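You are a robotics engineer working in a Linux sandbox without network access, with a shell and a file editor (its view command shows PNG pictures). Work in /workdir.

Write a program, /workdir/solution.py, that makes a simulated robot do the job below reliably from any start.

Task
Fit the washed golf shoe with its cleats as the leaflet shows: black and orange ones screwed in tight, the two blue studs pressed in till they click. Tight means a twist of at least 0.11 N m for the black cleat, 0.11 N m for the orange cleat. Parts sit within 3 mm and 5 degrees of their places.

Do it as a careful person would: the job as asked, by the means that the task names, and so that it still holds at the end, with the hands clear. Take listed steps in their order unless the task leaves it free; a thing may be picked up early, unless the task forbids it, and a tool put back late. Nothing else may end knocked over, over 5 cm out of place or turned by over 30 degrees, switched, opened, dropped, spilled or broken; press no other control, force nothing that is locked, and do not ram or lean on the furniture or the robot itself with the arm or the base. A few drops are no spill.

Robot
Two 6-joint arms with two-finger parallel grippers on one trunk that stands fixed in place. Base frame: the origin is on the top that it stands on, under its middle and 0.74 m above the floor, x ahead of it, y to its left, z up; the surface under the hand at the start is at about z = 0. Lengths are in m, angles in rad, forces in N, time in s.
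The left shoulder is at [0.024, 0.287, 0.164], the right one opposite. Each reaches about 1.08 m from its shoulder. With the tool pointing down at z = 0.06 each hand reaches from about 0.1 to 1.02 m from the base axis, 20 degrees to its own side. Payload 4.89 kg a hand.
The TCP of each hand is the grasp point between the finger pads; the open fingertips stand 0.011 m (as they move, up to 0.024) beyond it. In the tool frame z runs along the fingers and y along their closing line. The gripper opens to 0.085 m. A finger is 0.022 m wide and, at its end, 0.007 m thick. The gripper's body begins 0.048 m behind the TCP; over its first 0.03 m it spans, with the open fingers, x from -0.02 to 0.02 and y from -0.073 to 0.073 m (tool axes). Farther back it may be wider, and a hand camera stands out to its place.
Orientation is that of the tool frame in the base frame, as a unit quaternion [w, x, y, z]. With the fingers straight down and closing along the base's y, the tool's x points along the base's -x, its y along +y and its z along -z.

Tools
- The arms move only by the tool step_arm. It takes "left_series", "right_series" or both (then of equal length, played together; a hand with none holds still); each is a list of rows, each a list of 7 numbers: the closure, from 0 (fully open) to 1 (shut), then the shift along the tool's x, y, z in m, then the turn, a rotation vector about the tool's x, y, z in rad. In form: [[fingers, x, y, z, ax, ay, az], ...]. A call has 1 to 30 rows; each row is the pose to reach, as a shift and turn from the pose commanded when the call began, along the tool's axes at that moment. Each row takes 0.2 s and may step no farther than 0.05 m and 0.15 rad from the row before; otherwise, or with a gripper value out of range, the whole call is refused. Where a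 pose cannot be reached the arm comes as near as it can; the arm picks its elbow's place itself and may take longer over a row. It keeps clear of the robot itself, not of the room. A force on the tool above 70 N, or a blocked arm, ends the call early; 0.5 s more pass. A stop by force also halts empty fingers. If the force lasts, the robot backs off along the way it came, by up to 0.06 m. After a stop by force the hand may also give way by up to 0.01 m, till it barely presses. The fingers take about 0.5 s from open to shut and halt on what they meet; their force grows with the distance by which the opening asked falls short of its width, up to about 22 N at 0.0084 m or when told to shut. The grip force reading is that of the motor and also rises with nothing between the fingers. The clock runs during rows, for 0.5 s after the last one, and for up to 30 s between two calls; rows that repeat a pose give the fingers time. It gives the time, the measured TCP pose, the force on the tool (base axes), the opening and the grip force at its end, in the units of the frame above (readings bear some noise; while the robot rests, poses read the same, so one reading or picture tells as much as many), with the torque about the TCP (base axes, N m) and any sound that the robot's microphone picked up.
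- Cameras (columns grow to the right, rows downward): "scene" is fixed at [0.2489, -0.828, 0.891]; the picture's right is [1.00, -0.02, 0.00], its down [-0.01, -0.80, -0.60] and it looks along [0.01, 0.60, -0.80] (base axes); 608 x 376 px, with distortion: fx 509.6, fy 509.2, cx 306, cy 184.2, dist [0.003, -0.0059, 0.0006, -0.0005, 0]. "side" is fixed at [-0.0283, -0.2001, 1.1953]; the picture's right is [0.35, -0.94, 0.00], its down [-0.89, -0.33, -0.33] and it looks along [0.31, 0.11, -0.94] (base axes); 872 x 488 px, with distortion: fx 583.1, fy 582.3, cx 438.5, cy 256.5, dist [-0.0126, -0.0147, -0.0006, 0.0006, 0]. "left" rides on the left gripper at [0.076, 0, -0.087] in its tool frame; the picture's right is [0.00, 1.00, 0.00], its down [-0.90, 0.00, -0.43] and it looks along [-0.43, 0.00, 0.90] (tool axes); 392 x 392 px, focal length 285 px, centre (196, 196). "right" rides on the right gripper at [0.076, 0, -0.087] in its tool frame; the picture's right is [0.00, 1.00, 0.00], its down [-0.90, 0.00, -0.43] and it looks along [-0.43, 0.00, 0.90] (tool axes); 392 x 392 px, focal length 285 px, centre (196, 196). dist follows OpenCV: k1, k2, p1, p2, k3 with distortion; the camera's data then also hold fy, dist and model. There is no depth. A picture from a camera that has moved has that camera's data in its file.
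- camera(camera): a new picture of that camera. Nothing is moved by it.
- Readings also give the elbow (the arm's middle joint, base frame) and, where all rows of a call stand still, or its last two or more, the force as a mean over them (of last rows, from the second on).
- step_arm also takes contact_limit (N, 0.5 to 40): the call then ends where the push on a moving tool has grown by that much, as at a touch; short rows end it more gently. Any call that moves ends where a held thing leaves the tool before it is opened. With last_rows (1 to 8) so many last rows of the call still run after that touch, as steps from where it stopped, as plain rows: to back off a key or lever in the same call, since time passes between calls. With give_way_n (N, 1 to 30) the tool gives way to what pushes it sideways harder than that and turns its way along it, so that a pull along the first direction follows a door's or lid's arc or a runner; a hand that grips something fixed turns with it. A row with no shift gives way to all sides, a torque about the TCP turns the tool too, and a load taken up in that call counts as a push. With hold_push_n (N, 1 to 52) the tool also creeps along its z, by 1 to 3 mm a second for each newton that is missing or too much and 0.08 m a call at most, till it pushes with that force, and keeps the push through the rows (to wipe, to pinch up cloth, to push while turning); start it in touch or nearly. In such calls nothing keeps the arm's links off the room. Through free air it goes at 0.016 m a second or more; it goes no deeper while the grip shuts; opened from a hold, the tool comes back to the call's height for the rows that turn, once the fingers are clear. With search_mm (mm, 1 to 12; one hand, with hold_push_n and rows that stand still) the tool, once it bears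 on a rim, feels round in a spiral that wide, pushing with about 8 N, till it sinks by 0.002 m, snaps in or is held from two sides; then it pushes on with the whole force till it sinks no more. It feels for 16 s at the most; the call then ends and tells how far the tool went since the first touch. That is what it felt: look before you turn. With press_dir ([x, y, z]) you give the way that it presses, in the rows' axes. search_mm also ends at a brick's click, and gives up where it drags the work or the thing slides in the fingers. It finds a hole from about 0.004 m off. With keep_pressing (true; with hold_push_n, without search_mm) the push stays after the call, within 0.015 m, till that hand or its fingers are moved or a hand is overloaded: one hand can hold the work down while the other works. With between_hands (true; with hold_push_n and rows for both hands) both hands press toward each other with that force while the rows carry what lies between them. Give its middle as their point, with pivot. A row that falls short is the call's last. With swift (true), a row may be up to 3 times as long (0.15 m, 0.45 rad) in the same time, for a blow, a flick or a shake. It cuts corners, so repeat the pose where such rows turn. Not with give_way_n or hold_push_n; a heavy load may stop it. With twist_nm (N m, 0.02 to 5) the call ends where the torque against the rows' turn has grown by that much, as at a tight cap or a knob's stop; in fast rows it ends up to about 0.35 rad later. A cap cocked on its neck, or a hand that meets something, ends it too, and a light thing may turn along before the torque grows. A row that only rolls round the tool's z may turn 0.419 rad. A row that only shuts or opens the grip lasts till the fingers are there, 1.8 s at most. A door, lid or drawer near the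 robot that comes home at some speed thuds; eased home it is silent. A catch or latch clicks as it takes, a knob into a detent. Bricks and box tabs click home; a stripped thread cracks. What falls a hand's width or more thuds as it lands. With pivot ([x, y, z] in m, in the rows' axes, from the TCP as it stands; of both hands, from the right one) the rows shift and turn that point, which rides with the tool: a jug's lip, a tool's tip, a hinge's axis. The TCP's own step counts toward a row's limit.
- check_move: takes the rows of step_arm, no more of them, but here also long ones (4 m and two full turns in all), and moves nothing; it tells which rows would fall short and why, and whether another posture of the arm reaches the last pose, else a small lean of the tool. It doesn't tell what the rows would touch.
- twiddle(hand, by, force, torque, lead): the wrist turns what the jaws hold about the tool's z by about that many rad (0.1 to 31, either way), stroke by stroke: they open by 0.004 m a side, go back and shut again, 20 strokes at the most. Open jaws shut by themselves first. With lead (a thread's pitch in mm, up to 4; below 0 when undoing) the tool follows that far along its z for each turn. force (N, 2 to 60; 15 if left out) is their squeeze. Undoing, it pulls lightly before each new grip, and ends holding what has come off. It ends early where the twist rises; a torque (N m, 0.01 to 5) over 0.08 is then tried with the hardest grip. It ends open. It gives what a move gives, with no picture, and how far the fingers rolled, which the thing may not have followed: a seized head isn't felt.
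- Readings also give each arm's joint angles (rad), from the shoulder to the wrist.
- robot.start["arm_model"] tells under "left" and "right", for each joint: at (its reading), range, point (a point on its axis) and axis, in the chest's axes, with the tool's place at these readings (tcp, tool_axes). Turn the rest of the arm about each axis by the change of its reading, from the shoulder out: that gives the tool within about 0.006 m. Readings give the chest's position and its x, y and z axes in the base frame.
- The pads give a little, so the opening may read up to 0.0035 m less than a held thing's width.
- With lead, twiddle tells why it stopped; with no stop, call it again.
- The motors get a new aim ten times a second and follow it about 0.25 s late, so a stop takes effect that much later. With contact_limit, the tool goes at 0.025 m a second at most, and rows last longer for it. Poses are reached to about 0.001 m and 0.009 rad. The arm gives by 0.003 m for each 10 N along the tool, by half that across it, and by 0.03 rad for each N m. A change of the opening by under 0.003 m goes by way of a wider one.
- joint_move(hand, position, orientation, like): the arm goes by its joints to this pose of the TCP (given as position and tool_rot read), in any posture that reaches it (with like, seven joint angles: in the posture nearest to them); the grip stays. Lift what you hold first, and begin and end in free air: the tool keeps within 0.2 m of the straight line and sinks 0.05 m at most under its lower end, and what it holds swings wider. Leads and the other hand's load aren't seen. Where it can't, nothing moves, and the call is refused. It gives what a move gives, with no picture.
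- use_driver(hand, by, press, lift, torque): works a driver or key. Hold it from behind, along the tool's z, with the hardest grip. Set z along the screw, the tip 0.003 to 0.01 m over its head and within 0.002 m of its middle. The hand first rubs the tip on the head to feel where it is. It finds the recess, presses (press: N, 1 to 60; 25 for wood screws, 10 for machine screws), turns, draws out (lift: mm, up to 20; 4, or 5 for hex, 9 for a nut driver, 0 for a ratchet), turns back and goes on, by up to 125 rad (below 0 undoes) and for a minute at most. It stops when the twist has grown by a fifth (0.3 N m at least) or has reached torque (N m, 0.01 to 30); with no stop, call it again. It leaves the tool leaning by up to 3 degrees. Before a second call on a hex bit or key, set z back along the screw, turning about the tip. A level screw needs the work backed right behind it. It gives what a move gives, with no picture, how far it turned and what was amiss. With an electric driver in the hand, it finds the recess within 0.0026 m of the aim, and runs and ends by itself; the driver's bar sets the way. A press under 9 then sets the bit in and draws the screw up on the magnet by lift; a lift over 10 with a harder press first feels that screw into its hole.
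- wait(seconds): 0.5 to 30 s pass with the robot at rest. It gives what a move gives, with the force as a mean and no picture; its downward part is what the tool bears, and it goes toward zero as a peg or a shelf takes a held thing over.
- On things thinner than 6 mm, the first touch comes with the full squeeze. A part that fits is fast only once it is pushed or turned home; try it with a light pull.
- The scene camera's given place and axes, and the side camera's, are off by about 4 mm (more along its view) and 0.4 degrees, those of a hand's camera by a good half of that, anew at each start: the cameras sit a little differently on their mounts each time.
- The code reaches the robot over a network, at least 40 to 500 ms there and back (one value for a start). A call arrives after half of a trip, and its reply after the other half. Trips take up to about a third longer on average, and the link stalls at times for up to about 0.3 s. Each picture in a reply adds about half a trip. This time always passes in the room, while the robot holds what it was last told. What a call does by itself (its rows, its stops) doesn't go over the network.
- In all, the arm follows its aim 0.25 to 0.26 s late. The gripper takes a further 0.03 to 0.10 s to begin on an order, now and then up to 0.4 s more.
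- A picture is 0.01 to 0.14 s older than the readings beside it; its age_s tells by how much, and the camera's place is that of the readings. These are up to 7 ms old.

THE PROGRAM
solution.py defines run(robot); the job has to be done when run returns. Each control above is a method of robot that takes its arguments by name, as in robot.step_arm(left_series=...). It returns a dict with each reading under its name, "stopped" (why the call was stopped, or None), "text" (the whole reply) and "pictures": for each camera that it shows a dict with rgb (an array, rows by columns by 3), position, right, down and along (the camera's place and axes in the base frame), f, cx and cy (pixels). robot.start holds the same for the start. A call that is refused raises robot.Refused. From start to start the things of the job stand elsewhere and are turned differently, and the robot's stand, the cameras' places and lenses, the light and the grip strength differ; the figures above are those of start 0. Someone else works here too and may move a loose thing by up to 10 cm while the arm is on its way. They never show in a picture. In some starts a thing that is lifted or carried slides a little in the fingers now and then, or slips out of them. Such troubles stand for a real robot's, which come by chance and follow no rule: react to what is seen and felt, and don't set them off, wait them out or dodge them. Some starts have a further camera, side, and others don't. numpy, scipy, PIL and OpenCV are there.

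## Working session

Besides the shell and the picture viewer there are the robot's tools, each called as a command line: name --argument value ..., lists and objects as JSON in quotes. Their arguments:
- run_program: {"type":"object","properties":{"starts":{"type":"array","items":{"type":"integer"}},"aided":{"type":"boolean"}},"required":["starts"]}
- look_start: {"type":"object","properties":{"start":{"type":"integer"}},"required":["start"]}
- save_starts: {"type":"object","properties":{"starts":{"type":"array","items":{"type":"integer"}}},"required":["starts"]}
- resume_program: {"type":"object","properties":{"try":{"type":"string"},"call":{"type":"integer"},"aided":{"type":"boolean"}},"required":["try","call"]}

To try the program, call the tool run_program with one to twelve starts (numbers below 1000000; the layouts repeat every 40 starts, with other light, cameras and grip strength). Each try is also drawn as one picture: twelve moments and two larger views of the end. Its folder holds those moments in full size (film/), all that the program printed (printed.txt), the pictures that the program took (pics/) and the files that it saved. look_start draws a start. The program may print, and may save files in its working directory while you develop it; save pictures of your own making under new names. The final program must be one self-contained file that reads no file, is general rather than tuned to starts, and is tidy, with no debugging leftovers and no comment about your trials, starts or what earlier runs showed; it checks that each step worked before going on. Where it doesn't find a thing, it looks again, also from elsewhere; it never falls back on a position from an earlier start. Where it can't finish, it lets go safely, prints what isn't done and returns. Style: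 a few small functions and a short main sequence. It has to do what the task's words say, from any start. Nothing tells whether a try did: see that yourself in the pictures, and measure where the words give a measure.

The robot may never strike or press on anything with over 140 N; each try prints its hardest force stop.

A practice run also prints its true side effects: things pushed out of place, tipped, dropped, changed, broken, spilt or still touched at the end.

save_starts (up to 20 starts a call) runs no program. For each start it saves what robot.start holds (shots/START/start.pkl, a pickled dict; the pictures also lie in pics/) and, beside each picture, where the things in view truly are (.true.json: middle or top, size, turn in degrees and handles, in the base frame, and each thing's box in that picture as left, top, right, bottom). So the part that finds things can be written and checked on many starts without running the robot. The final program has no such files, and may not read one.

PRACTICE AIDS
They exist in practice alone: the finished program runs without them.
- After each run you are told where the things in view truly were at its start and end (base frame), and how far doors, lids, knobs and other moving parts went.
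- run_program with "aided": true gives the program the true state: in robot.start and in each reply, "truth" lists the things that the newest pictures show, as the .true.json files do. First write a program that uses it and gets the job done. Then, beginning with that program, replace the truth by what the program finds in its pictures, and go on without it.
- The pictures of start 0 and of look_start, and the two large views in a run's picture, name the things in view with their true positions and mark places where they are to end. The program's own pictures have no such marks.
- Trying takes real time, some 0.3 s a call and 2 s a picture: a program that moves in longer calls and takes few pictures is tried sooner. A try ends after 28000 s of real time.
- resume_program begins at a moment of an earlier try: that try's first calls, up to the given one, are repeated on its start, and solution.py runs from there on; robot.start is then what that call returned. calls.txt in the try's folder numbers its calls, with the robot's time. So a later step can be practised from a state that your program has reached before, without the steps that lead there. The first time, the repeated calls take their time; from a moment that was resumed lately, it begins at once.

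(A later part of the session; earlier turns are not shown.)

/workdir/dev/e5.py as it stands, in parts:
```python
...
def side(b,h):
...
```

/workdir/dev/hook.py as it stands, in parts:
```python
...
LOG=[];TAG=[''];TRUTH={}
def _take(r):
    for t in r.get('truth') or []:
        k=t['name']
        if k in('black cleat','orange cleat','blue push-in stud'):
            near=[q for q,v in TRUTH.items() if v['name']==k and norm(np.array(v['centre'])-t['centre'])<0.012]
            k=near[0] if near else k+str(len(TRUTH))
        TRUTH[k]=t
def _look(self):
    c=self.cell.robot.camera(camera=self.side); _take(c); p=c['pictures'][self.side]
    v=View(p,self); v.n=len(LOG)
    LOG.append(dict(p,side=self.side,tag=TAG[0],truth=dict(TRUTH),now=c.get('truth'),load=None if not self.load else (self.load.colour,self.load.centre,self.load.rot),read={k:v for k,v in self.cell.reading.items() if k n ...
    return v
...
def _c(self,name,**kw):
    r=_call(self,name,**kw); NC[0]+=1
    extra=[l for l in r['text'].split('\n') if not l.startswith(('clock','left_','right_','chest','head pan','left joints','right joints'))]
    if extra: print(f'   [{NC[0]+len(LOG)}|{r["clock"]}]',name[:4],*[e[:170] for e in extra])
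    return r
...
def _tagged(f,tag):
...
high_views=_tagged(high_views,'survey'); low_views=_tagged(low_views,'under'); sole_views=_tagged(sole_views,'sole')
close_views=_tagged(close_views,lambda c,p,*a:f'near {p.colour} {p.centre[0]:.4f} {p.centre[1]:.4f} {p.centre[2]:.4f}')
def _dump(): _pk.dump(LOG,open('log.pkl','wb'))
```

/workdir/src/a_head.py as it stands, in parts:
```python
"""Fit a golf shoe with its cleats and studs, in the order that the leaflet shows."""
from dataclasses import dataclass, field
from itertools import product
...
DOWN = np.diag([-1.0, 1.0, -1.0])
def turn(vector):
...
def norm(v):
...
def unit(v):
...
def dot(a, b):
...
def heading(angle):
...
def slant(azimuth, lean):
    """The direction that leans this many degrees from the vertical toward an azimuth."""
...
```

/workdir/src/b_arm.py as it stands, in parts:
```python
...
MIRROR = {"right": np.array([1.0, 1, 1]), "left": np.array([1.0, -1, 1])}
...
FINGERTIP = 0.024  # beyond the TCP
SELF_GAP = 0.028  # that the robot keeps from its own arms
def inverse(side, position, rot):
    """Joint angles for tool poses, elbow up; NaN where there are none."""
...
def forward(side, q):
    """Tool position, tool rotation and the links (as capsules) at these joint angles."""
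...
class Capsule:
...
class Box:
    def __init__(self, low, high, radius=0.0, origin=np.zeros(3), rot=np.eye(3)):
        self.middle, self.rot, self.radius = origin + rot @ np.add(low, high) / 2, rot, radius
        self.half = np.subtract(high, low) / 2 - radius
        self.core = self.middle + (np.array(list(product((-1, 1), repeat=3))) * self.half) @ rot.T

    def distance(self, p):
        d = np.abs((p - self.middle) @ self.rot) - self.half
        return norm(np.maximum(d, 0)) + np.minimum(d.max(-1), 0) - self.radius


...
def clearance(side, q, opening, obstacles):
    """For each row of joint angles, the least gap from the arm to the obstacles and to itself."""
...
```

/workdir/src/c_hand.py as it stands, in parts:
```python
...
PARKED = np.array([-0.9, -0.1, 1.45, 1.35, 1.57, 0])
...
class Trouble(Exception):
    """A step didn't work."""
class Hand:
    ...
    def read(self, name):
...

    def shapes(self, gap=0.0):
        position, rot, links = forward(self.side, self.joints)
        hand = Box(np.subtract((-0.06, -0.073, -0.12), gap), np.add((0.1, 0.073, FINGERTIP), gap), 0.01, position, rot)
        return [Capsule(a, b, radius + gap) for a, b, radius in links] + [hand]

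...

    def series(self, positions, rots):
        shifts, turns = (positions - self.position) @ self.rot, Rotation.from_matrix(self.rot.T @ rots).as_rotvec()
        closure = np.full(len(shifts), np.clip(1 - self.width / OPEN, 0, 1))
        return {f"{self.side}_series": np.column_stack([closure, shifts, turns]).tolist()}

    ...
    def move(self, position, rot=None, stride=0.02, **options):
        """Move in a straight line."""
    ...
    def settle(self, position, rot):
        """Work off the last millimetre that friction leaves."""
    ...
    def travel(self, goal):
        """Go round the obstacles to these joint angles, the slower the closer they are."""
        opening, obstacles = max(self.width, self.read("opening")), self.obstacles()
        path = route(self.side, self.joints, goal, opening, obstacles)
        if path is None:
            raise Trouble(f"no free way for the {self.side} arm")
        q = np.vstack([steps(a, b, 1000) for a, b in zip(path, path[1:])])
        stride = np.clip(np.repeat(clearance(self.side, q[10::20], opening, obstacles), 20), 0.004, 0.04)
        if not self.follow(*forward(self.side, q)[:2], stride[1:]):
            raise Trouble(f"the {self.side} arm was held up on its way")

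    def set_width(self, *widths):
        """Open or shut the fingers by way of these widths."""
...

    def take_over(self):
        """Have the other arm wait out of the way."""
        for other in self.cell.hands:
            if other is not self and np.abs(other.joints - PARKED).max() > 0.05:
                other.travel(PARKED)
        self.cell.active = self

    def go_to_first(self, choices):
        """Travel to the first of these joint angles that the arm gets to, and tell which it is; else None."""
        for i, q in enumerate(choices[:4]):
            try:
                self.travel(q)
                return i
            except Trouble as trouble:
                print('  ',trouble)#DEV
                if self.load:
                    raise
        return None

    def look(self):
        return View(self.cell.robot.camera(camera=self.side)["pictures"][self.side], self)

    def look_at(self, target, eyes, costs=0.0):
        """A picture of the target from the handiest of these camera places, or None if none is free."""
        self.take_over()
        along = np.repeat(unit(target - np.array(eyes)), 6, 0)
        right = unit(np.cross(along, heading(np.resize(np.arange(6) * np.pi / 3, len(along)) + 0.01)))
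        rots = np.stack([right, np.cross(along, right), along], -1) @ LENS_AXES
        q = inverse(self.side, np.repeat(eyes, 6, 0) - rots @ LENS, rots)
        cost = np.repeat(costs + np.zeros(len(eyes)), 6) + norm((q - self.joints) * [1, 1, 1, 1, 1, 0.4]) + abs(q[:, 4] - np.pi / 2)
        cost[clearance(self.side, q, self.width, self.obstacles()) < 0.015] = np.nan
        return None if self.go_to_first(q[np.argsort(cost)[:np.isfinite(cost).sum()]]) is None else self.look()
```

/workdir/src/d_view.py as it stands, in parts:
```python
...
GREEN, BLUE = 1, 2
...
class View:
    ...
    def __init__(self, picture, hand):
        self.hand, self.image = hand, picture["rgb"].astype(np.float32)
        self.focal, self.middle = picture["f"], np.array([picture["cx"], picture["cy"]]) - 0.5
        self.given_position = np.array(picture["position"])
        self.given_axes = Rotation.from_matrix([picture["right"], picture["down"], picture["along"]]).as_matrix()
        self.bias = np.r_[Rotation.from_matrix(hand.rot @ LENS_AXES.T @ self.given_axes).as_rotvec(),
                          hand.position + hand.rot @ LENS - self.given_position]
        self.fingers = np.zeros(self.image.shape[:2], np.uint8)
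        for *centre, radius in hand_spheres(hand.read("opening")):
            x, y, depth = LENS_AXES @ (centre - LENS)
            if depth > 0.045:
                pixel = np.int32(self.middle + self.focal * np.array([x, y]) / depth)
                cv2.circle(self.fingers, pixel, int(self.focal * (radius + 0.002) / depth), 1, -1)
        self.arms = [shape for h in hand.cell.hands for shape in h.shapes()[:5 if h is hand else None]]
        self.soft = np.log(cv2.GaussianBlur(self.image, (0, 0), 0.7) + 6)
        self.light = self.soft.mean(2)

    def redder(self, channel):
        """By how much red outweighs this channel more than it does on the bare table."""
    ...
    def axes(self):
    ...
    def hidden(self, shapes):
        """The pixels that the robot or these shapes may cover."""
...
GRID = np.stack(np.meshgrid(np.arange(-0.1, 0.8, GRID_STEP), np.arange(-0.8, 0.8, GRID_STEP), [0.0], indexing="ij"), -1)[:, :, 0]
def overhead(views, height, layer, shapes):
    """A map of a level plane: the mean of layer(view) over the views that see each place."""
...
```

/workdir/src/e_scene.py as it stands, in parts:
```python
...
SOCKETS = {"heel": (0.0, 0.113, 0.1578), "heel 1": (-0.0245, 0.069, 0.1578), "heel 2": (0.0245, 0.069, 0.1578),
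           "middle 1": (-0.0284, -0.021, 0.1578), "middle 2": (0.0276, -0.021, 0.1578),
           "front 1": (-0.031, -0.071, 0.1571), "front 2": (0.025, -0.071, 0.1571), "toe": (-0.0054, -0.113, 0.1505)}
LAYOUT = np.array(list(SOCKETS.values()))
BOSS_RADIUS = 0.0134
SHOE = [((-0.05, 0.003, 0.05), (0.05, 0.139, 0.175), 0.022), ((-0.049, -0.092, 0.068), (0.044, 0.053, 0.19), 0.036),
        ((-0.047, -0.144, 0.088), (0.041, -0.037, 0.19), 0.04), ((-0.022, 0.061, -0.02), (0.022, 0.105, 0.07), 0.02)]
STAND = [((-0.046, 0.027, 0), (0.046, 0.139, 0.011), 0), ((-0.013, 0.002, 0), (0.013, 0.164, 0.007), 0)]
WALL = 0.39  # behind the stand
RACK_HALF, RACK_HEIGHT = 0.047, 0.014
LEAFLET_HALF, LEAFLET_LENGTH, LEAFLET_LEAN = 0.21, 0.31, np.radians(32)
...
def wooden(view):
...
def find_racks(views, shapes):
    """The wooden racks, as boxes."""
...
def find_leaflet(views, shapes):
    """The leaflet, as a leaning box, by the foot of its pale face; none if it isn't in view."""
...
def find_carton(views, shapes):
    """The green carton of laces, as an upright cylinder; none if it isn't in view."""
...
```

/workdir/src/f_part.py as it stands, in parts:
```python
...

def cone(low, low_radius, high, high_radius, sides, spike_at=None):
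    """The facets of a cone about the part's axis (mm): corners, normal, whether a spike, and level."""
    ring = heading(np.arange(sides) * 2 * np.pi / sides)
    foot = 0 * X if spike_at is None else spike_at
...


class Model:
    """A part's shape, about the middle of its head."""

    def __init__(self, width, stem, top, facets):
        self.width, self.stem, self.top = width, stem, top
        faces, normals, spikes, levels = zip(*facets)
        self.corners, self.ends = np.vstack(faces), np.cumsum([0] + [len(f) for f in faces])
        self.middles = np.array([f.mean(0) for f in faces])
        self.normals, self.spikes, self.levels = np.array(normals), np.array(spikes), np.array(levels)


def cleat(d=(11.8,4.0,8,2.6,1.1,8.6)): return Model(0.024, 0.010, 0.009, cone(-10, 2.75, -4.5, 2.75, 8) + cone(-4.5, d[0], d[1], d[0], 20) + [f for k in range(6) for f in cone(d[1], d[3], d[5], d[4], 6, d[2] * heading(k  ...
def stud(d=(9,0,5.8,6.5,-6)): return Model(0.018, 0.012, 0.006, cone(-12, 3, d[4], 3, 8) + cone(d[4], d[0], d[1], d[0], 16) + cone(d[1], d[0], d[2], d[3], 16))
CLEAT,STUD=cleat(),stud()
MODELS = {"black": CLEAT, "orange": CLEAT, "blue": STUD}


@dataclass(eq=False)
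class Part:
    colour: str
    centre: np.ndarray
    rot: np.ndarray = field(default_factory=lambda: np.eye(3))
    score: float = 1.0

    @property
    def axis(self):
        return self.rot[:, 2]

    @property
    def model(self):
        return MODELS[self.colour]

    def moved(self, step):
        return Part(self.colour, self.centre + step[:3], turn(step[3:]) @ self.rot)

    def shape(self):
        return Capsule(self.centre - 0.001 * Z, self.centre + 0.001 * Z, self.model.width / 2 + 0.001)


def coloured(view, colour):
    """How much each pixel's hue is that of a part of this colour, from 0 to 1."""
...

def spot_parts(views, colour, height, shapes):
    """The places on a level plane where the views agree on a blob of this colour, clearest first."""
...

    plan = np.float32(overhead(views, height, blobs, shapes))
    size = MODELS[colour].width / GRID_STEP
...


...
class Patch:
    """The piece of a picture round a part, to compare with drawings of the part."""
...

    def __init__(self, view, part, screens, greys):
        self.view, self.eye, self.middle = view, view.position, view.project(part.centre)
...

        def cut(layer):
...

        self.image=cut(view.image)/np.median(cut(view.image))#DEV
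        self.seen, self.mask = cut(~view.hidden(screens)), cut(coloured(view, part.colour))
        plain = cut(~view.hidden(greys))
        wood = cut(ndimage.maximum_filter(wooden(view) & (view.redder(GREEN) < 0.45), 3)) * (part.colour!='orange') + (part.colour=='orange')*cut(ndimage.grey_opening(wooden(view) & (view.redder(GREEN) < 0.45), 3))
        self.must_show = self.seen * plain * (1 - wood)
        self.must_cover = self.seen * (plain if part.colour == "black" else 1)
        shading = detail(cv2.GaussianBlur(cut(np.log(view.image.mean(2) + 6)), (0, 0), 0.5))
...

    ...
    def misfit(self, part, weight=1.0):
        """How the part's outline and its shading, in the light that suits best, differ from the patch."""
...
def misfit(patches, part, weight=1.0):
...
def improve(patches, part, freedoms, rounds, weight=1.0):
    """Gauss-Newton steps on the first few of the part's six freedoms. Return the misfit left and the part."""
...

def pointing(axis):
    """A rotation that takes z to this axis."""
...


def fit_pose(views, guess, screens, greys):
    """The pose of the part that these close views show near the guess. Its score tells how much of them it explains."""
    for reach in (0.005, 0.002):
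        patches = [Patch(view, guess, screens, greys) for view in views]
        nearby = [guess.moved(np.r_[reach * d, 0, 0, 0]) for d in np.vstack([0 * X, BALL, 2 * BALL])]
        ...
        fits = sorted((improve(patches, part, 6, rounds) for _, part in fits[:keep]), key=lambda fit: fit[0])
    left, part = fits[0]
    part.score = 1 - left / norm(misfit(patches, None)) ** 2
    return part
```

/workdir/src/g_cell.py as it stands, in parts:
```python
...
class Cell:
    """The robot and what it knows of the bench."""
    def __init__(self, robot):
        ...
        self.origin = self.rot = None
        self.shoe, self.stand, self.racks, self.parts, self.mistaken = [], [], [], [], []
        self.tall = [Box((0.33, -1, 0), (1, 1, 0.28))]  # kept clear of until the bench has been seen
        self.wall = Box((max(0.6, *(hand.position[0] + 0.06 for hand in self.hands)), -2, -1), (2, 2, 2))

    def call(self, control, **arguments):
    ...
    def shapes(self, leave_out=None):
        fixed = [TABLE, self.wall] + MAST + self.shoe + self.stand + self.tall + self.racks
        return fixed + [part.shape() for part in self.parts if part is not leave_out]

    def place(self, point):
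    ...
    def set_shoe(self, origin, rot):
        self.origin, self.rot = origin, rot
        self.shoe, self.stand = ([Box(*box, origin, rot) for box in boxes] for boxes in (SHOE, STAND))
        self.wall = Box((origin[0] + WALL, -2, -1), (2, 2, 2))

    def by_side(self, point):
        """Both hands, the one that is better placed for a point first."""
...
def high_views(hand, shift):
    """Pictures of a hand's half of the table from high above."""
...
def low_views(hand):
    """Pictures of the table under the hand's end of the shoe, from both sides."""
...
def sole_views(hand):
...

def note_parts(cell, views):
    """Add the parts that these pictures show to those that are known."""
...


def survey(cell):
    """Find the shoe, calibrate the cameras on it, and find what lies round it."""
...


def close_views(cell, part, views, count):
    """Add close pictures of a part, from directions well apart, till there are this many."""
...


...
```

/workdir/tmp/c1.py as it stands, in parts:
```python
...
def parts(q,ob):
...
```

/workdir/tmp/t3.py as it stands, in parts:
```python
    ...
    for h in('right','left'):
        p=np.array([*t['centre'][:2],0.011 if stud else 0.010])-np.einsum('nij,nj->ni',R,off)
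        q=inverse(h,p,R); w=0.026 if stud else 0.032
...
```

View /workdir/tmp/m.png

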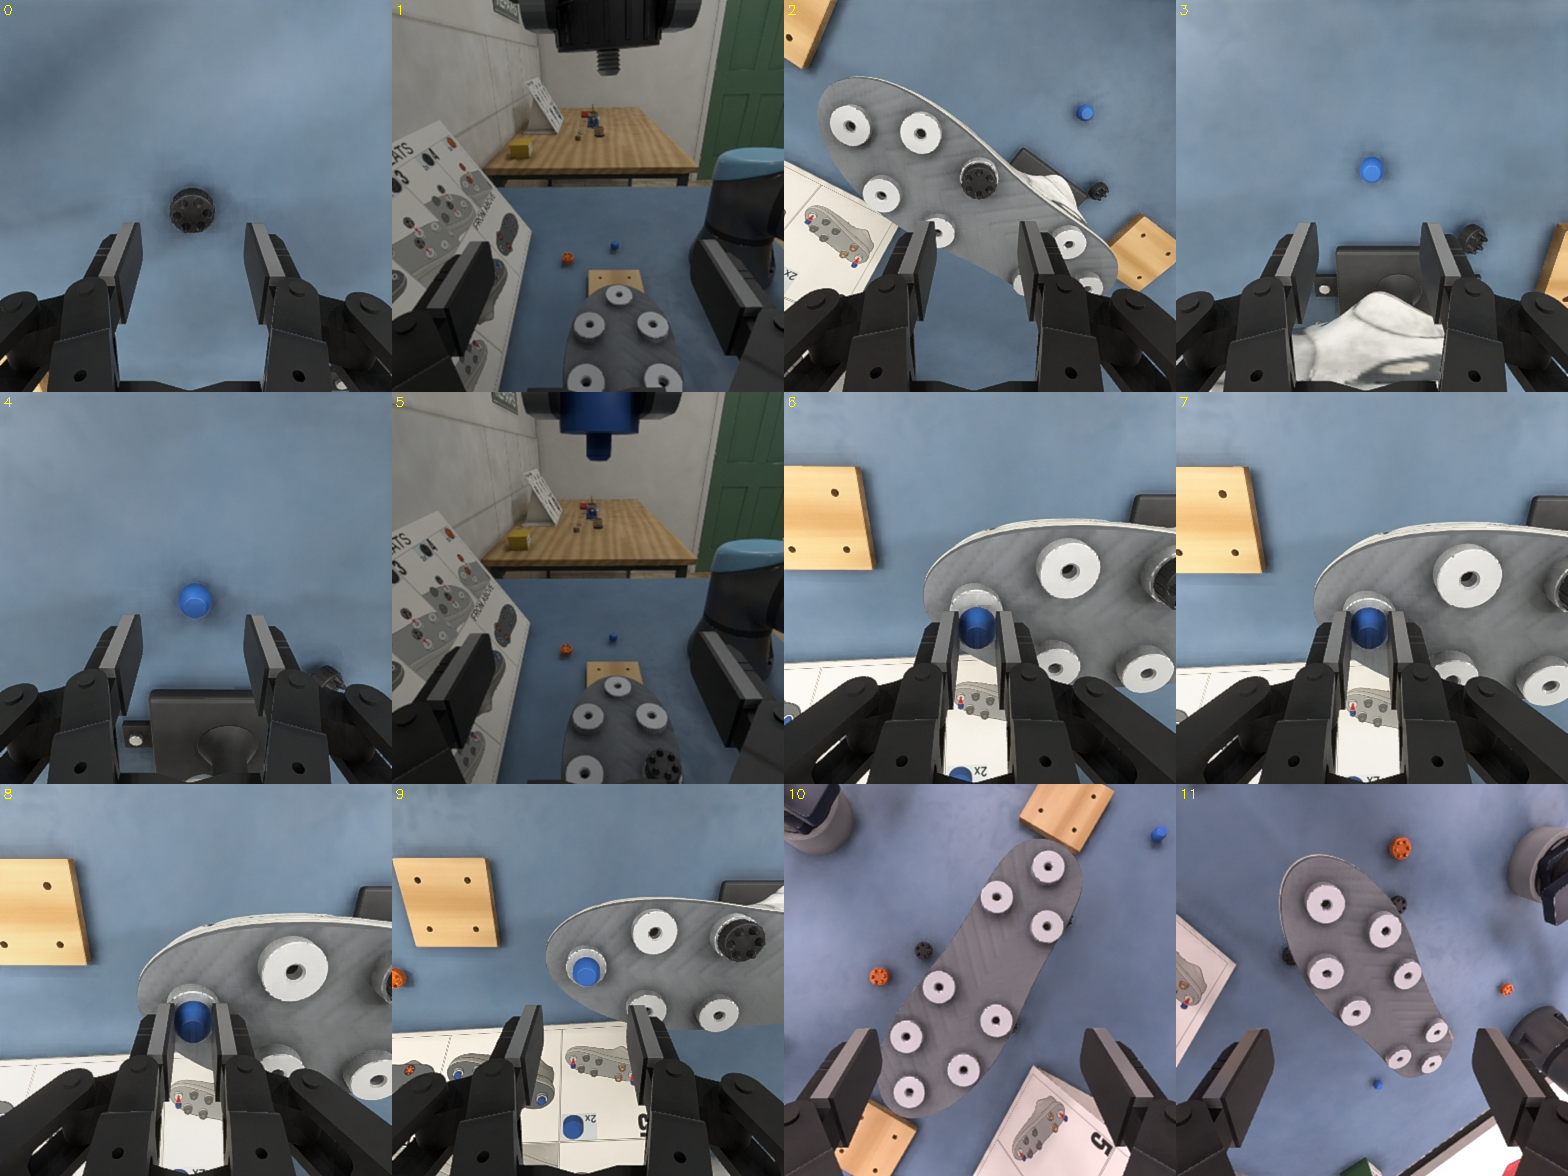

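```bash
cd /workdir && python - <<'E'
s=open('src/b_arm.py').read()
s=s.replace("""    def __init__(self, low, high, radius=0.0, origin=np.zeros(3), rot=np.eye(3)):
        self.middle, self.rot, self.radius = origin + rot @ np.add(low, high) / 2, rot, radius""","""    def __init__(self, low, high, radius=0.0, origin=np.zeros(3), rot=np.eye(3), ceiling=np.inf):
        self.middle, self.rot, self.radius, self.ceiling = origin + rot @ np.add(low, high) / 2, rot, radius, ceiling""")
s=s.replace("""        return norm(np.maximum(d, 0)) + np.minimum(d.max(-1), 0) - self.radius
""","""        return np.maximum(norm(np.maximum(d, 0)) + np.minimum(d.max(-1), 0) - self.radius, p[..., 2] - self.ceiling)
""")
open('src/b_arm.py','w').write(s)

s=open('src/a_head.py').read()
s=s.replace("from dataclasses","from contextlib import contextmanager\nfrom dataclasses")
open('src/a_head.py','w').write(s)

s=open('src/c_hand.py').read()
a=s.index('    def shapes(self'); b=s.index('    def series')
s=s[:a]+'''    @property
    def other(self):
        return self.cell.hands[self.side == "right"]

    def shapes(self, joints, gap=0.0):
        position, rot, links = forward(self.side, joints)
        hand = Box(np.subtract((-0.06, -0.073, -0.12), gap), np.add((0.1, 0.073, FINGERTIP), gap), 0.01, position, rot)
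        return [Capsule(a, b, radius + gap) for a, b, radius in links] + [hand]

    def obstacles(self, leave_out=None):
        """What is in this arm's way while the other one is parked."""
        return self.cell.shapes(leave_out) + self.other.shapes(PARKED, SELF_GAP)

'''+s[b:]
s=s.replace("""        opening, obstacles = max(self.width, self.read("opening")), self.obstacles()
""","""        opening = max(self.width, self.read("opening"))
        obstacles = self.cell.shapes() + self.other.shapes(self.other.joints, SELF_GAP)
""")
s=s.replace("""        for other in self.cell.hands:
            if other is not self and np.abs(other.joints - PARKED).max() > 0.05:
                other.travel(PARKED)
        self.cell.active = self
""","""        self.other.park()
        self.cell.active = self
""")
s=s.replace("""    def take_over(self):""","""    def park(self):
        if np.abs(self.joints - PARKED).max() > 0.05:
            self.travel(PARKED)

    def take_over(self):""")
s=s.replace("""        for i, q in enumerate(choices[:4]):
            try:
                self.travel(q)
                return i
            except Trouble as trouble:
                print('  ',trouble)#DEV
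                if self.load:
                    raise
        return None
""","""        for i, q in enumerate(choices[:4]):
            try:
                self.take_over()
                self.travel(q)
                return i
            except Trouble as trouble:
                print('  ',trouble)#DEV
                if self.load and not self.holds():
                    raise
        return None

    def holds(self):
        \"\"\"Whether the fingers are shut on something as wide as the load.\"\"\"
        return bool(self.load) and -0.004 < self.read("opening") - self.load.model.width < 0.002
""")
s=s.replace("""        self.take_over()
        along =""","""        along =""")
s=s.replace("""clearance(self.side, q, self.width, self.obstacles())""","""clearance(self.side, q, max(self.width, self.read("opening")), self.obstacles())""")
open('src/c_hand.py','w').write(s)

s=open('src/d_view.py').read()
s=s.replace("""[shape for h in hand.cell.hands for shape in h.shapes()[:5 if h is hand else None]]""","""hand.shapes(hand.joints)[:5] + hand.other.shapes(hand.other.joints)""")
open('src/d_view.py','w').write(s)

s=open('src/f_part.py').read()
a=s.index('class Model'); b=s.index('@dataclass')
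s=s[:a]+'''class Model:
    """A part's shape, about the middle of its rim. The stem's tip and the head's underside lie so far below that."""

    def __init__(self, width, tip, underside, facets):
        self.width, self.tip, self.underside = width, tip, underside
        faces, normals, spikes, levels = zip(*facets)
        self.corners, self.ends = np.vstack(faces), np.cumsum([0] + [len(f) for f in faces])
        self.middles = np.array([f.mean(0) for f in faces])
        self.normals, self.spikes, self.levels = np.array(normals), np.array(spikes), np.array(levels)


SPIKES = [facet for k in range(6) for facet in cone(4, 2.6, 8.6, 1.1, 6, 8 * heading(k * np.pi / 3))]
CLEAT = Model(0.024, 0.010, 0.0045, cone(-10, 2.75, -4.5, 2.75, 8) + cone(-4.5, 11.8, 4, 11.8, 20) + SPIKES)
STUD = Model(0.018, 0.009, 0.003, cone(-9, 3, -3, 3, 8) + cone(-3, 9, 3, 9, 16) + cone(3, 9, 8.8, 6.5, 16))
MODELS = {"black": CLEAT, "orange": CLEAT, "blue": STUD}


'''+s[b:]
s=s.replace("""    def shape(self):
        return Capsule(self.centre - 0.001 * Z, self.centre + 0.001 * Z, self.model.width / 2 + 0.001)
""","""    def carried(self, position, rot):
        return Part(self.colour, position + rot @ self.centre, rot @ self.rot)

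    def shape(self):
        rise = 0.001 if self.model is CLEAT else 0.003
        return Capsule(self.centre - 0.001 * Z, self.centre + rise * Z, self.model.width / 2 + 0.001)
""")
a=s.index('def spot_parts'); b=s.index("    plan = np.float32(overhead(views, height, blobs")
s=s[:a]+'''def dark(view):
    """How much each pixel is darker than the ground round it, from 0 to 1."""
    size = min(int(view.focal * 0.035 / view.position[2]) | 1, 75)
    return np.clip((cv2.morphologyEx(view.light, cv2.MORPH_CLOSE, np.ones((size, size))) - view.light) / 0.3 - 0.4, 0, 1)


def darker_than_sole(view):
    return np.clip((np.percentile(view.light, 60) - view.light - 0.4) / 0.25, 0, 1)


def spot_parts(views, colour, height, shapes):
    """The places on a level plane where the views agree on a blob of this colour, clearest first."""
    def blobs(view):
        shade = dark if height < RAISED else darker_than_sole
        return coloured(view, colour) * (shade(view) if colour == "black" else 1)

'''+s[b:]
s=s.replace("""        self.seen, self.mask = cut(~view.hidden(screens)), cut(coloured(view, part.colour))
        plain = cut(~view.hidden(greys))
        wood = cut(ndimage.maximum_filter(wooden(view) & (view.redder(GREEN) < 0.45), 3)) * (part.colour!='orange') + (part.colour=='orange')*cut(ndimage.grey_opening(wooden(view) & (view.redder(GREEN) < 0.45), 3))
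        self.must_show = self.seen * plain * (1 - wood)
""","""        cell, raised = view.hand.cell, part.centre[2] > RAISED
        self.seen, plain = (cut(~view.hidden([] if raised else shapes)) for shapes in (cell.shoe, cell.stand))
        self.mask = cut(darker_than_sole(view) if raised and part.colour == "black" else coloured(view, part.colour))
        wood = cut(ndimage.grey_opening(wooden(view) & (view.redder(GREEN) < 0.45), 3))
        self.must_show = self.seen * plain * (1 - wood * (not raised))
""")
s=s.replace("def __init__(self, view, part, screens, greys):","def __init__(self, view, part):").replace("Patch(view, guess, screens, greys)","Patch(view, guess)").replace("def fit_pose(views, guess, screens, greys):","def fit_pose(views, guess):")
s=s.replace("""    left, part = fits[0]
    part.score = 1 - left / norm(misfit(patches, None)) ** 2
    return part
""","""    return refit(views, fits[0][1], 6)
""")
s=s.replace("def pointing(axis):",'''def refit(views, part, freedoms):
    """The part's pose, adjusted to these views. Its score tells how much of them it explains."""
    patches = [Patch(view, part) for view in views]
    left, part = improve(patches, part.moved(np.zeros(6)), freedoms, 5)
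    part.score = 1 - left / (norm(misfit(patches, None)) ** 2 + 1)
    return part


def shows(view, part):
    """Whether this picture shows the part where it is taken to be."""
    seen = refit([view], part, 3)
    off = norm(np.cross(seen.centre - part.centre, unit(part.centre - view.position)))
    print(f'    shows {view.n} off {off*1000:.1f} {(seen.centre-part.centre)@view.axes.T*1000} score {seen.score:.2f}')#DEV
    return seen.score > 0.15 and off < 0.002


def pointing(axis):''')
s=s.replace('''    """The pose of the part that these close views show near the guess. Its score tells how much of them it explains."""''','''    """The pose of the part that these close views show near the guess."""''')
s=s.replace("def cone(","RAISED = 0.06  # a part above this height is in the hand or on the sole\n\n\ndef cone(",1)
open('src/f_part.py','w').write(s)

s=open('src/g_cell.py').read()
a=s.index('def note_parts'); b=s.index('def survey')
s=s[:a]+'''def note_parts(cell, views, least=0.45):
    """Add the parts that these pictures show, on the table or on the sole, to those that are known."""
    def on_table(point):
        return -0.08 < point[0] < cell.origin[0] + WALL - 0.03 and abs(point[1] - cell.origin[1]) < 0.7

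    def on_sole(point):
        return min(box.distance(point - 0.02 * Z) for box in cell.shoe) < 0

    levels = [(0.011, cell.shoe + cell.stand + cell.tall, on_table), (SOLE + 0.006, [], on_sole)]
    for colour, (height, screens, is_there) in product(MODELS, levels if views else []):
        for part in spot_parts(views, colour, height, screens):
            known = [p for p in cell.parts + cell.fitted + cell.mistaken if p.colour == colour and norm(p.centre - part.centre) < 0.018]
            if is_there(part.centre) and not known and part.score > least:
                cell.parts.append(part)
    if views: print('parts',*[f'{p.colour[:3]} {np.int32(p.centre*1000)} {p.score:.2f};' for p in cell.parts])#DEV


'''+s[b:s.index('def close_views')]+'''def views_of(cell, place, count, distances=(0.18, 0.23, 0.3), views=()):
    """Pictures of a place from directions well apart, added to these till there are this many."""
    ways = np.array([slant(azimuth, lean) for azimuth in range(0, 360, 15) for lean in (20, 38, 52)])
    sights = place + ways[:, None] * np.arange(0.02, 0.3, 0.01)[:, None]
    screens = [s for s in cell.shapes()[2:] + [hand.shapes(PARKED)[0] for hand in cell.hands] if s.distance(place[None]).min() > 0]
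    gaps = np.min([s.distance(sights.reshape(-1, 3)).reshape(len(ways), -1).min(1) for s in screens], 0)
    views = list(views)
    for hand in cell.by_side(place):
        while len(views) < count:
            nearest = np.max([ways @ unit(view.position - place) for view in views] + [ways[:, 2] - 0.3], 0)
            eyes = [(place + distance * way, 6 * alike + k + 200 * max(0, 0.018 - gap))
                    for way, alike, gap in zip(ways, nearest, gaps) if alike < 0.93 and gap > 0.004
                    for k, distance in enumerate(distances)]
            view = eyes and hand.look_at(place, *map(np.array, zip(*eyes)))
            if not view:
                break
            views.append(view)
    return views


def inspect(cell, guess):
    """The part that lies near a guess, measured closely; None if there is none."""
    views = []
    for count in (2, 3):
        views = views_of(cell, guess.centre, count, views=views)
        if len(views) < 2:
            return None
        part = fit_pose(views, guess)
        print(f'  fit {part.colour} {part.centre*1000} tilt {np.degrees(np.arccos(part.axis[2])):.0f} score {part.score:.2f}',views[0].n,len(views),_true(part))#DEV
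        if part.score < 0.1 or part.score > 0.5 and part.axis[2] > 0.99:
            break
    if part.score < 0.25:
        return None
    if part.axis[2] > np.cos(np.radians(14)):
        part = refit(views, part.moved(np.r_[0, 0, 0, np.arccos(part.axis[2]) * unit(np.cross(part.axis, Z))]), 3)
    part.views = views
    return part


def look_round(cell, place):
    note_parts(cell, views_of(cell, place * (X + Y) + 0.011 * Z, 3, (0.33, 0.27, 0.4)))


def search(cell, effort):
    """Look over the whole bench again, each time from elsewhere and less choosy."""
    shift = 0.06 * heading(2.1 * effort)
    views = [view for hand in cell.hands for view in high_views(hand, shift) + low_views(hand) + sole_views(hand)]
    cell.tall = find_leaflet(views, cell.shoe) + find_carton(views, cell.shoe) or cell.tall
    cell.racks, cell.mistaken = find_racks(views, cell.shoe + cell.tall), []
    for group in (views, *([view] for view in views if effort)):
        note_parts(cell, group, 0.7 if len(group) == 1 else 0.3)


def find(cell, colour):
    """A loose part of this colour, measured closely."""
    for effort in range(5):
        while guesses := [part for part in cell.parts if part.colour == colour]:
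            guess = max(guesses, key=lambda part: min(part.score, 0.85) - 0.1 * part.failures + 0.1 * room(cell, part))
            part = inspect(cell, guess)
            cell.parts = [p for p in cell.parts if p is not guess and not (part and norm(p.centre - part.centre) < 0.012)]
            if part and not any(norm(part.centre - p.centre) < 0.008 for p in cell.fitted):
                part.score, part.failures = 1.0, guess.failures
                cell.parts.append(part)
                return part
            cell.mistaken.append(guess)
            if guess.score > 0.8:
                look_round(cell, guess.centre)
        if effort == 0 and colour == "black":
            cell.parts += [Part(colour, cell.place(place), score=0.5 - 0.02 * k) for k, place in enumerate(STAND_PLACES)]
        elif effort < 4:
            search(cell, effort)
    raise Trouble(f"no {colour} part was found")


def room(cell, part):
    """How far a part is from the nearest thing beside it."""
    return min(shape.distance(part.centre[None]).min() for shape in cell.shapes(part)[1:])
'''
s=s.replace("""        self.shoe, self.stand, self.racks, self.parts, self.mistaken = [], [], [], [], []
""","""        self.shoe, self.stand, self.racks = [], [], []
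        self.parts, self.fitted, self.mistaken = [], [], []
""")
s=s.replace("for part in self.parts if part is not leave_out]","for part in self.parts + self.fitted if part is not leave_out]")
s=s.replace("([Box(*box, origin, rot) for box in boxes] for boxes in (SHOE, STAND))","([Box(*box, origin, rot, SOLE) for box in boxes] for boxes in (SHOE, STAND))")
open('src/g_cell.py','w').write(s)

s=open('src/e_scene.py').read()
s=s.replace("BOSS_RADIUS = 0.0134","SOLE, BOSS_RADIUS = LAYOUT[:, 2].max(), 0.0134")
s=s.replace("WALL = 0.39","STAND_PLACES = [(0, 0.156, 0.017), (0, 0.01, 0.017)] + list(product((-0.032, 0.032), (0.042, 0.083, 0.124), [0.021]))\nWALL = 0.39")
open('src/e_scene.py','w').write(s)
s=open('src/f_part.py').read()
s=s.replace("""    score: float = 1.0
""","""    score: float = 1.0  # how clearly the pictures show it
    failures: int = 0  # tries to pick it up
    views: list = field(default_factory=list)
""")
open('src/f_part.py','w').write(s)
E
cat > src/h_grip.py <<'E'


# ---------------------------------------------------------------- picking up and putting down

STANDOFF = 0.05
GRIP_DEPTH = 0.0225  # from the TCP to the middle of a held part
PLAY = 0.008  # of the open fingers round a part


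def tool_rots(yaws, leans):
    """The tool's rotations and leans for all these yaws (degrees) and leans about the closing line (rad)."""
    yaw, lean = (grid.reshape(-1, 1) for grid in np.meshgrid(np.radians(yaws), leans))
    return turn(yaw * Z) @ DOWN @ turn(lean * Y), lean[:, 0]


def approaches(hand, positions, rots, costs, opening, obstacles):
    """The tool poses that a hand can come at in a straight line, best first: cost, hand, standoff, position, rotation."""
    def tightness(positions, rots):
        gaps = clearance(hand.side, inverse(hand.side, positions, rots), opening, obstacles)
        return 0.006 / np.maximum(gaps + 0.002, 1e-6)

    q = inverse(hand.side, positions, rots)
    costs = costs + 0.15 * norm(q - hand.joints) + 0.1 * q[:, 5] ** 2 + 0.3 * (q[:, 4] - np.pi / 2) ** 4
    best = np.argsort(costs + tightness(positions, rots))[:150]
    positions, rots, costs = positions[best], rots[best], costs[best]
    up, options = unit(Z - rots[:, 2, 1, None] * rots[..., 1]), []
    for extra, back in enumerate((up, unit(up - rots[..., 2]), -rots[..., 2])):
        along = [tightness(positions + share * STANDOFF * back, rots) for share in (0, 0.2, 0.45, 0.7, 1)]
        totals = costs + np.max(along, 0) + along[-1] + 0.05 * extra
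        options += zip(totals, [hand] * len(best), positions + STANDOFF * back, positions, rots)
    return sorted((option for option in options if option[0] < 30), key=lambda option: option[0])


@contextmanager
def close_in(options):
    """Bring a hand to the standoff of the best pose that it gets to, and afterwards back it out to there."""
    hand = options[0][1] if options else None
    options = [option for option in options if option[1] is hand][::5]
    chosen = hand and hand.go_to_first([inverse(hand.side, standoff, rot) for _, _, standoff, _, rot in options])
    if chosen is None:
        raise Trouble("no hand can get there")
    _, _, standoff, position, rot = options[chosen]
    print(f'  close_in {hand.side} cost {options[chosen][0]:.1f} at {position*1000} z {rot[:,2]} t={hand.cell.reading["clock"]}')#DEV
    try:
        yield hand, position, rot
    finally:
        back = unit(standoff - position)
        for lift in (0.0, 0.008):
            left = dot(standoff - hand.position, back)
            if left > 0.01:
                hand.move(hand.position + left * back + lift * Z, stride=0.005, contact_limit=15)


def grasps(hand, part):
    """The ways to grip a part across its rim. Straight down its axis is best, next what lets it be stood upright."""
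    rots, lean = tool_rots(np.arange(0, 360, 7.5), np.radians(np.arange(-180, 180, 5)))
    rots = pointing(part.axis) @ rots
    rots, lean = rots[rots[:, 2, 2] < -0.35], lean[rots[:, 2, 2] < -0.35]
    slope = rots[:, 2, :1]
    offsets = -0.007 * slope * X + (GRIP_DEPTH - 0.002 * abs(slope)) * Z
    costs = 3 * (abs(lean) > 0.01) + 0.5 * abs(lean) + 4 * abs(lean - np.clip(lean, -0.75, 0.95))
    costs += 0.4 * part.failures * (1 + rots[:, :, 0] @ heading(2.4 * part.failures)) + 0.4 * hand.cell.by_side(part.centre).index(hand)
    positions = part.centre - np.einsum("nij,nj->ni", rots, offsets)
    return approaches(hand, positions, rots, costs, part.model.width + PLAY, hand.obstacles(part))


def pick(cell, part):
    """Pick up a part. Return the hand that holds it."""
    options = sorted((option for hand in cell.hands for option in grasps(hand, part)), key=lambda option: option[0])
    part.failures += 1
    if options:
        options[0][1].set_width(part.model.width + PLAY)
    with close_in(options) as (hand, position, rot):
        view = hand.look()
        if not shows(view, part):
            raise Trouble(f"the {part.colour} part has been moved")
        seen = refit(part.views + [view], part, 3)
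        if part.axis[2] > 0.9999 and seen.centre[2] < part.model.tip + 0.003:
            seen.centre[2] = part.model.tip
        position = position + seen.centre - part.centre
        if not hand.move(position, rot, 0.004, contact_limit=5):
            raise Trouble(f"the fingers met something on their way to the {part.colour} part")
        hand.settle(position, rot)
        hand.set_width(part.model.width + 0.002, part.model.width - 0.002, 0)
        hand.load = seen.carried(-hand.rot.T @ hand.position, hand.rot.T)
        hand.load.centre[1] = 0
        print(f'  gripped {hand.read("opening")*1000:.1f} load {hand.load.centre*1000} {hand.load.axis}',hand.look().n,_true(seen))#DEV
        if not hand.holds():
            let_go(hand)
            raise Trouble(f"the fingers missed the {part.colour} part")
        hand.load.failures = part.failures
        cell.parts.remove(part)
    return hand


def let_go(hand):
    """Open the fingers so gently that the part stays as it is."""
    width = hand.load.model.width
    hand.set_width(*(width + np.array([-0.008, -0.0045, -0.001, 0.0025, PLAY])))
    hand.load = None


def free_spots(hand):
    """Places on the table with room all round, the handiest first."""
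    spots = GRID[140:300:15, 150:650:15].reshape(-1, 3)
    obstacles = hand.obstacles()[1:] + hand.shapes(PARKED)[:2]
    gaps = np.min([shape.distance(spots + height * Z) for shape in obstacles for height in (0.01, 0.08, 0.15)], 0)
    handy = np.array([0.33, -0.22, 0]) * MIRROR[hand.side]
    return spots[np.argsort(norm(spots - handy) - 10 * np.minimum(gaps, 0.1))[:8]]


def put_down(hand):
    """Stand the held part on a free spot, as upright as the grip allows."""
    cell, load = hand.cell, hand.load
    lean = np.arctan2(load.axis[0], -load.axis[2])
    rots, _ = tool_rots(np.arange(0, 360, 20), np.r_[np.clip(lean, -1.1, 1.1), np.linspace(-0.9, 1.1, 15)])
    heights = -(rots @ load.rot @ load.model.corners.T)[:, 2].min(1, keepdims=True)
    positions = free_spots(hand)[:, None] + heights * Z - rots @ load.centre
    costs = 8 * np.arccos((rots @ load.axis)[:, 2].clip(-1, 1)) + 0.1 * np.arange(len(positions))[:, None]
    options = approaches(hand, positions.reshape(-1, 3), np.tile(rots, (len(positions), 1, 1)), costs.ravel(),
                         load.model.width + PLAY, hand.obstacles())
    with close_in(options) as (_, position, rot):
        if hand.move(position + 0.006 * Z, rot, 0.005, contact_limit=4):
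            hand.move(position - 0.008 * Z, rot, 0.001, contact_limit=2)
        if not hand.holds():
            raise Trouble(f"the {load.colour} part slipped away")
        part = load.carried(hand.position, hand.rot)
        part.failures = load.failures
        print(f'  put down {(hand.position-position)*1000} tilt {np.degrees(np.arccos(part.axis[2])):.0f}')#DEV
        cell.parts.append(part)
        let_go(hand)
E
cat > src/i_job.py <<'E'


# ---------------------------------------------------------------- the job

LEAFLET = [("black", "middle 1"), ("black", "middle 2"), ("black", "front 1"), ("black", "front 2"),
           ("orange", "heel 1"), ("orange", "heel 2"), ("blue", "heel"), ("blue", "toe")]
TWIST = 0.2  # N m, well over the 0.11 that counts as tight
PITCH = 1.0  # mm
NUDGES = 0.0012 * np.array([0 * X, X, -X, Y, -Y, 2 * X, -2 * X])


def over(hand, centre, leave_out=None):
    """The ways for a hand to come straight down on a part whose middle is there."""
    rots, _ = tool_rots(np.arange(0, 360, 15), [0.0])
    positions = np.tile(centre + GRIP_DEPTH * Z, (len(rots), 1))
    return approaches(hand, positions, rots, 0.0, CLEAT.width + PLAY, hand.obstacles(leave_out))


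def insert(hand, socket, rot):
    """Lower the held part's stem into a socket, feeling for the hole."""
    for nudge in NUDGES:
        on_rim = socket + hand.load.model.tip * Z + rot @ (nudge - hand.load.centre)
        hand.move(on_rim + 0.003 * Z, rot, 0.005, contact_limit=6)
        hand.settle(on_rim + 0.003 * Z, rot)
        hand.move(on_rim - 0.008 * Z, rot, 0.002, contact_limit=4)
        print(f'  insert {(hand.position-on_rim)*1000} f {hand.read("wrist_force")}')#DEV
        if not hand.holds():
            break
        if hand.position[2] < on_rim[2] - 0.0008:
            return
        hand.move(hand.position + 0.003 * Z)
    raise Trouble(f"the {hand.load.colour} part didn't go into its socket")


def screw(hand):
    """Turn the cleat between the fingers. Tell whether it got tight."""
    reply = hand.cell.call("twiddle", hand=hand.side, by=30, lead=PITCH, torque=TWIST)
    hand.load, hand.width = None, max(float(hand.read("opening")), CLEAT.width + PLAY)
    print(f'  screwed {hand.position*1000} {hand.read("opening")}')#DEV
    return "rose to the torque asked for" in reply["text"]


def press(hand, force):
    """Press the stud under the hand home. Tell whether it has clicked in and not come out since."""
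    hand.move(hand.position - 0.012 * Z, stride=0.001, contact_limit=force)
    print(f'  pressed {hand.position*1000} f {hand.read("wrist_force")}')#DEV
    if hand.load:
        let_go(hand)
    clicks = [sound for sound in hand.cell.sounds if "snap" in sound or "pop" in sound]
    return bool(clicks) and "snap" in clicks[-1]


def bring(cell, colour, socket):
    """Fetch a part, put it into the socket and fasten it. Tell whether that felt right."""
    while True:
        part = find(cell, colour)
        if part.failures > 12:
            raise Trouble(f"a {colour} part can't be picked up straight")
        hand = pick(cell, part)
        options = over(hand, socket + part.model.tip * Z)
        if options and part.axis[2] > 0.9999 and hand.load.axis[2] < -0.999:
            with close_in(options) as (_, _, rot):
                if shows(hand.look(), hand.load.carried(hand.position, hand.rot)):
                    cell.sounds.clear()
                    insert(hand, socket, rot)
                    return screw(hand) if part.model is CLEAT else press(hand, 6)
        put_down(hand)


def fasten_again(cell, part):
    """Fasten a part that stands in its socket. Tell whether that felt right."""
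    options = [option for hand in cell.by_side(part.centre) for option in over(hand, part.centre, part)]
    if options:
        options[0][1].set_width(part.model.width + PLAY if part.model is CLEAT else 0)
    with close_in(options) as (hand, position, rot):
        position = position + (0 if part.model is CLEAT else 0.014) * Z
        if not hand.move(position, rot, 0.004, contact_limit=5):
            return False
        hand.settle(position, rot)
        return screw(hand) if part.model is CLEAT else press(hand, 11)


def recover(cell):
    """Get the hand empty after trouble; if a part has fallen, look for it."""
    hand = cell.active
    if hand.holds():
        put_down(hand)
    elif hand.load:
        let_go(hand)
        look_round(cell, hand.position)


def fit_socket(cell, colour, socket):
    """Give a socket its part, and see that this sits flush. Tell whether it worked."""
    home = Part(colour, socket + MODELS[colour].underside * Z)
    standing = None
    for _ in range(10):
        try:
            recover(cell)
            fast = fasten_again(cell, standing) if standing else bring(cell, colour, socket)
            seen = inspect(cell, home)
            standing = seen if seen and seen.axis[2] > 0.9999 and norm((seen.centre - home.centre)[:2]) < 0.003 else None
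            if standing and fast and standing.centre[2] < home.centre[2] + 0.002:
                cell.fitted.append(home)
                return True
            if seen and not standing:
                cell.parts.append(seen)
        except Trouble as trouble:
            print(f"Trying again: {trouble}.")
    return False


def leave(cell):
    """Let go of anything that is held and take the hands clear."""
    for step in (lambda: recover(cell), *(hand.park for hand in cell.hands)):
        try:
            step()
        except Trouble as trouble:
            print(f"While clearing away: {trouble}.")


def run(robot):
    cell, to_do = Cell(robot), list(LEAFLET)
    try:
        survey(cell)
        while to_do and fit_socket(cell, to_do[0][0], cell.place(SOCKETS[to_do[0][1]])):
            to_do.pop(0)
    except (Trouble, robot.Refused) as trouble:
        print(f"Stopped: {trouble}.")
    leave(cell)
    print("Not done: " + ", ".join(f"{colour} in {name}" for colour, name in to_do) if to_do else "All cleats and studs are fitted.")
E
python - <<'E'
s=open('/workdir/dev/hook.py').read()
a=s.index('def _take'); b=s.index('def _look')
s=s[:a]+'''NAMES={'black':'black cleat','orange':'orange cleat','blue':'blue push-in stud'}
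NOW=[[]]
def _take(r):
    if r.get('truth'): NOW[0]=r['truth']
def _true(p):
    T=[t for t in NOW[0] if t['name']==NAMES[p.colour]]
    if not T: return ''
    t=min(T,key=lambda t:norm(p.centre-t['centre']))
    return f"TRUE d {(p.centre-t['centre'])*1000} tilt {t['tilt']}"
np.set_printoptions(precision=1,suppress=True,linewidth=200)
'''+s[b:]
s=s.replace("close_views=_tagged(close_views,lambda c,p,*a:f'near {p.colour} {p.centre[0]:.4f} {p.centre[1]:.4f} {p.centre[2]:.4f}')","inspect=_tagged(inspect,lambda c,p,*a:f'near {p.colour} {p.centre[0]:.4f} {p.centre[1]:.4f} {p.centre[2]:.4f}'); look_round=_tagged(look_round,'round'); pick=_tagged(pick,lambda c,p:'pick '+p.colour)")
s=s.replace("truth=dict(TRUTH),now","state=_state(self.cell),now")
s=s.replace("def _look","""def _state(c): return dict(origin=c.origin,rot=c.rot,hands=[(h.bias,h.mount,h.table_colour) for h in c.hands])
def _look""")
s+='''_run=run
def run(robot):
    _take(robot.start)
    try: _run(robot)
    finally: _dump()
'''
s=s.replace("if extra: print","if extra and not(len(extra)==1 and 'contact_limit' in kw and 'heard' not in extra[0] and 'left the' not in extra[0]): print")
open('/workdir/dev/hook.py','w').write(s)
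E
cat > tmp/g1.py <<'E'
import pickle,time,sys,glob
exec(''.join(open(f).read() for f in sorted(glob.glob('src/*.py'))))
np.set_printoptions(precision=2,suppress=True,linewidth=200)
T=pickle.load(open('tmp/truth40.pkl','rb'))
class R: start={f'{s}_{k}':v for s in('left','right') for k,v in(('position',[.4,0,.4]),('joint angles',np.insert(PARKED,2,0)))}
for s in range(40):
    cell=Cell(R); sh=[t for t in T[s] if t['name']=='golf shoe'][0]
    cell.set_shoe(np.array(sh['centre'])*[1,1,0],np.eye(3)); cell.tall=[]
    for t in T[s]:
        c=np.array(t['centre'])
        if 'rack' in t['name']: cell.racks.append(Box((-.047,-.047,0),(.047,.047,.014),0,c*[1,1,0],turn(Z*np.radians(t['yaw']))))
        if t['name']=='leaflet':
            r=turn(Z*np.radians(t['yaw']+90)); cell.tall.append(Box((-0.005, -0.215, 0), (0.18, 0.215, LEAFLET_LENGTH),0,c*[1,1,0]-r@[0.0965,0,0],r@turn(LEAFLET_LEAN*Y)))
        if t['name'] in('black cleat','orange cleat','blue push-in stud'): cell.parts.append(Part(t['name'].split()[0],c))
    out=[];t0=time.time()
    for p in cell.parts:
        o=sorted((o for h in cell.hands for o in grasps(h,p)),key=lambda o:o[0])
        out.append('%.1f%s%d'%(o[0][0],o[0][1].side[0],np.degrees(np.arccos(-o[0][4][2,2]))) if o else 'NONE')
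    dt=(time.time()-t0)/8
    sw=[]
    for h in cell.hands:
        g=[]
        for k in LAYOUT:
            rots,_=tool_rots(np.arange(0,360,15),[0.]); q=inverse(h.side,np.tile(cell.place(k)+.06*Z,(24,1)),rots); c=clearance(h.side,q,0.032,h.obstacles()); g.append(c[c>-1].min() if (c>-1).any() else -1)
        sw.append(np.int32(np.array(g)*1000).min())
    print(s,cell.origin[:2],*out,sw,[free_spots(h)[0][:2] for h in cell.hands],'%.1fs'%dt,flush=True)
E
timeout 560 python tmp/g1.py
```

```text
0 [ 0.31 -0.08] 4.5r20 1.0l0 1.5r0 1.0r0 4.4l9 4.6r34 1.5r0 4.9r34 [np.int32(28), np.int32(8)] [array([ 0.39, -0.29]), array([0.45, 0.19])] 1.3s/workdir/tmp/g1.py:18: RuntimeWarning: invalid value encountered in arccos
  out.append('%.1f%s%d'%(o[0][0],o[0][1].side[0],np.degrees(np.arccos(-o[0][4][2,2]))) if o else 'NONE')
Traceback (most recent call last):
  File "/workdir/tmp/g1.py", line 18, in <module>
    out.append('%.1f%s%d'%(o[0][0],o[0][1].side[0],np.degrees(np.arccos(-o[0][4][2,2]))) if o else 'NONE')
               ~~~~~~~~~~^~~~~~~~~~~~~~~~~~~~~~~~~~~~~~~~~~~~~~~~~~~~~~~~~~~~~~~~~~~~~~~
ValueError: cannot convert float NaN to integer
```

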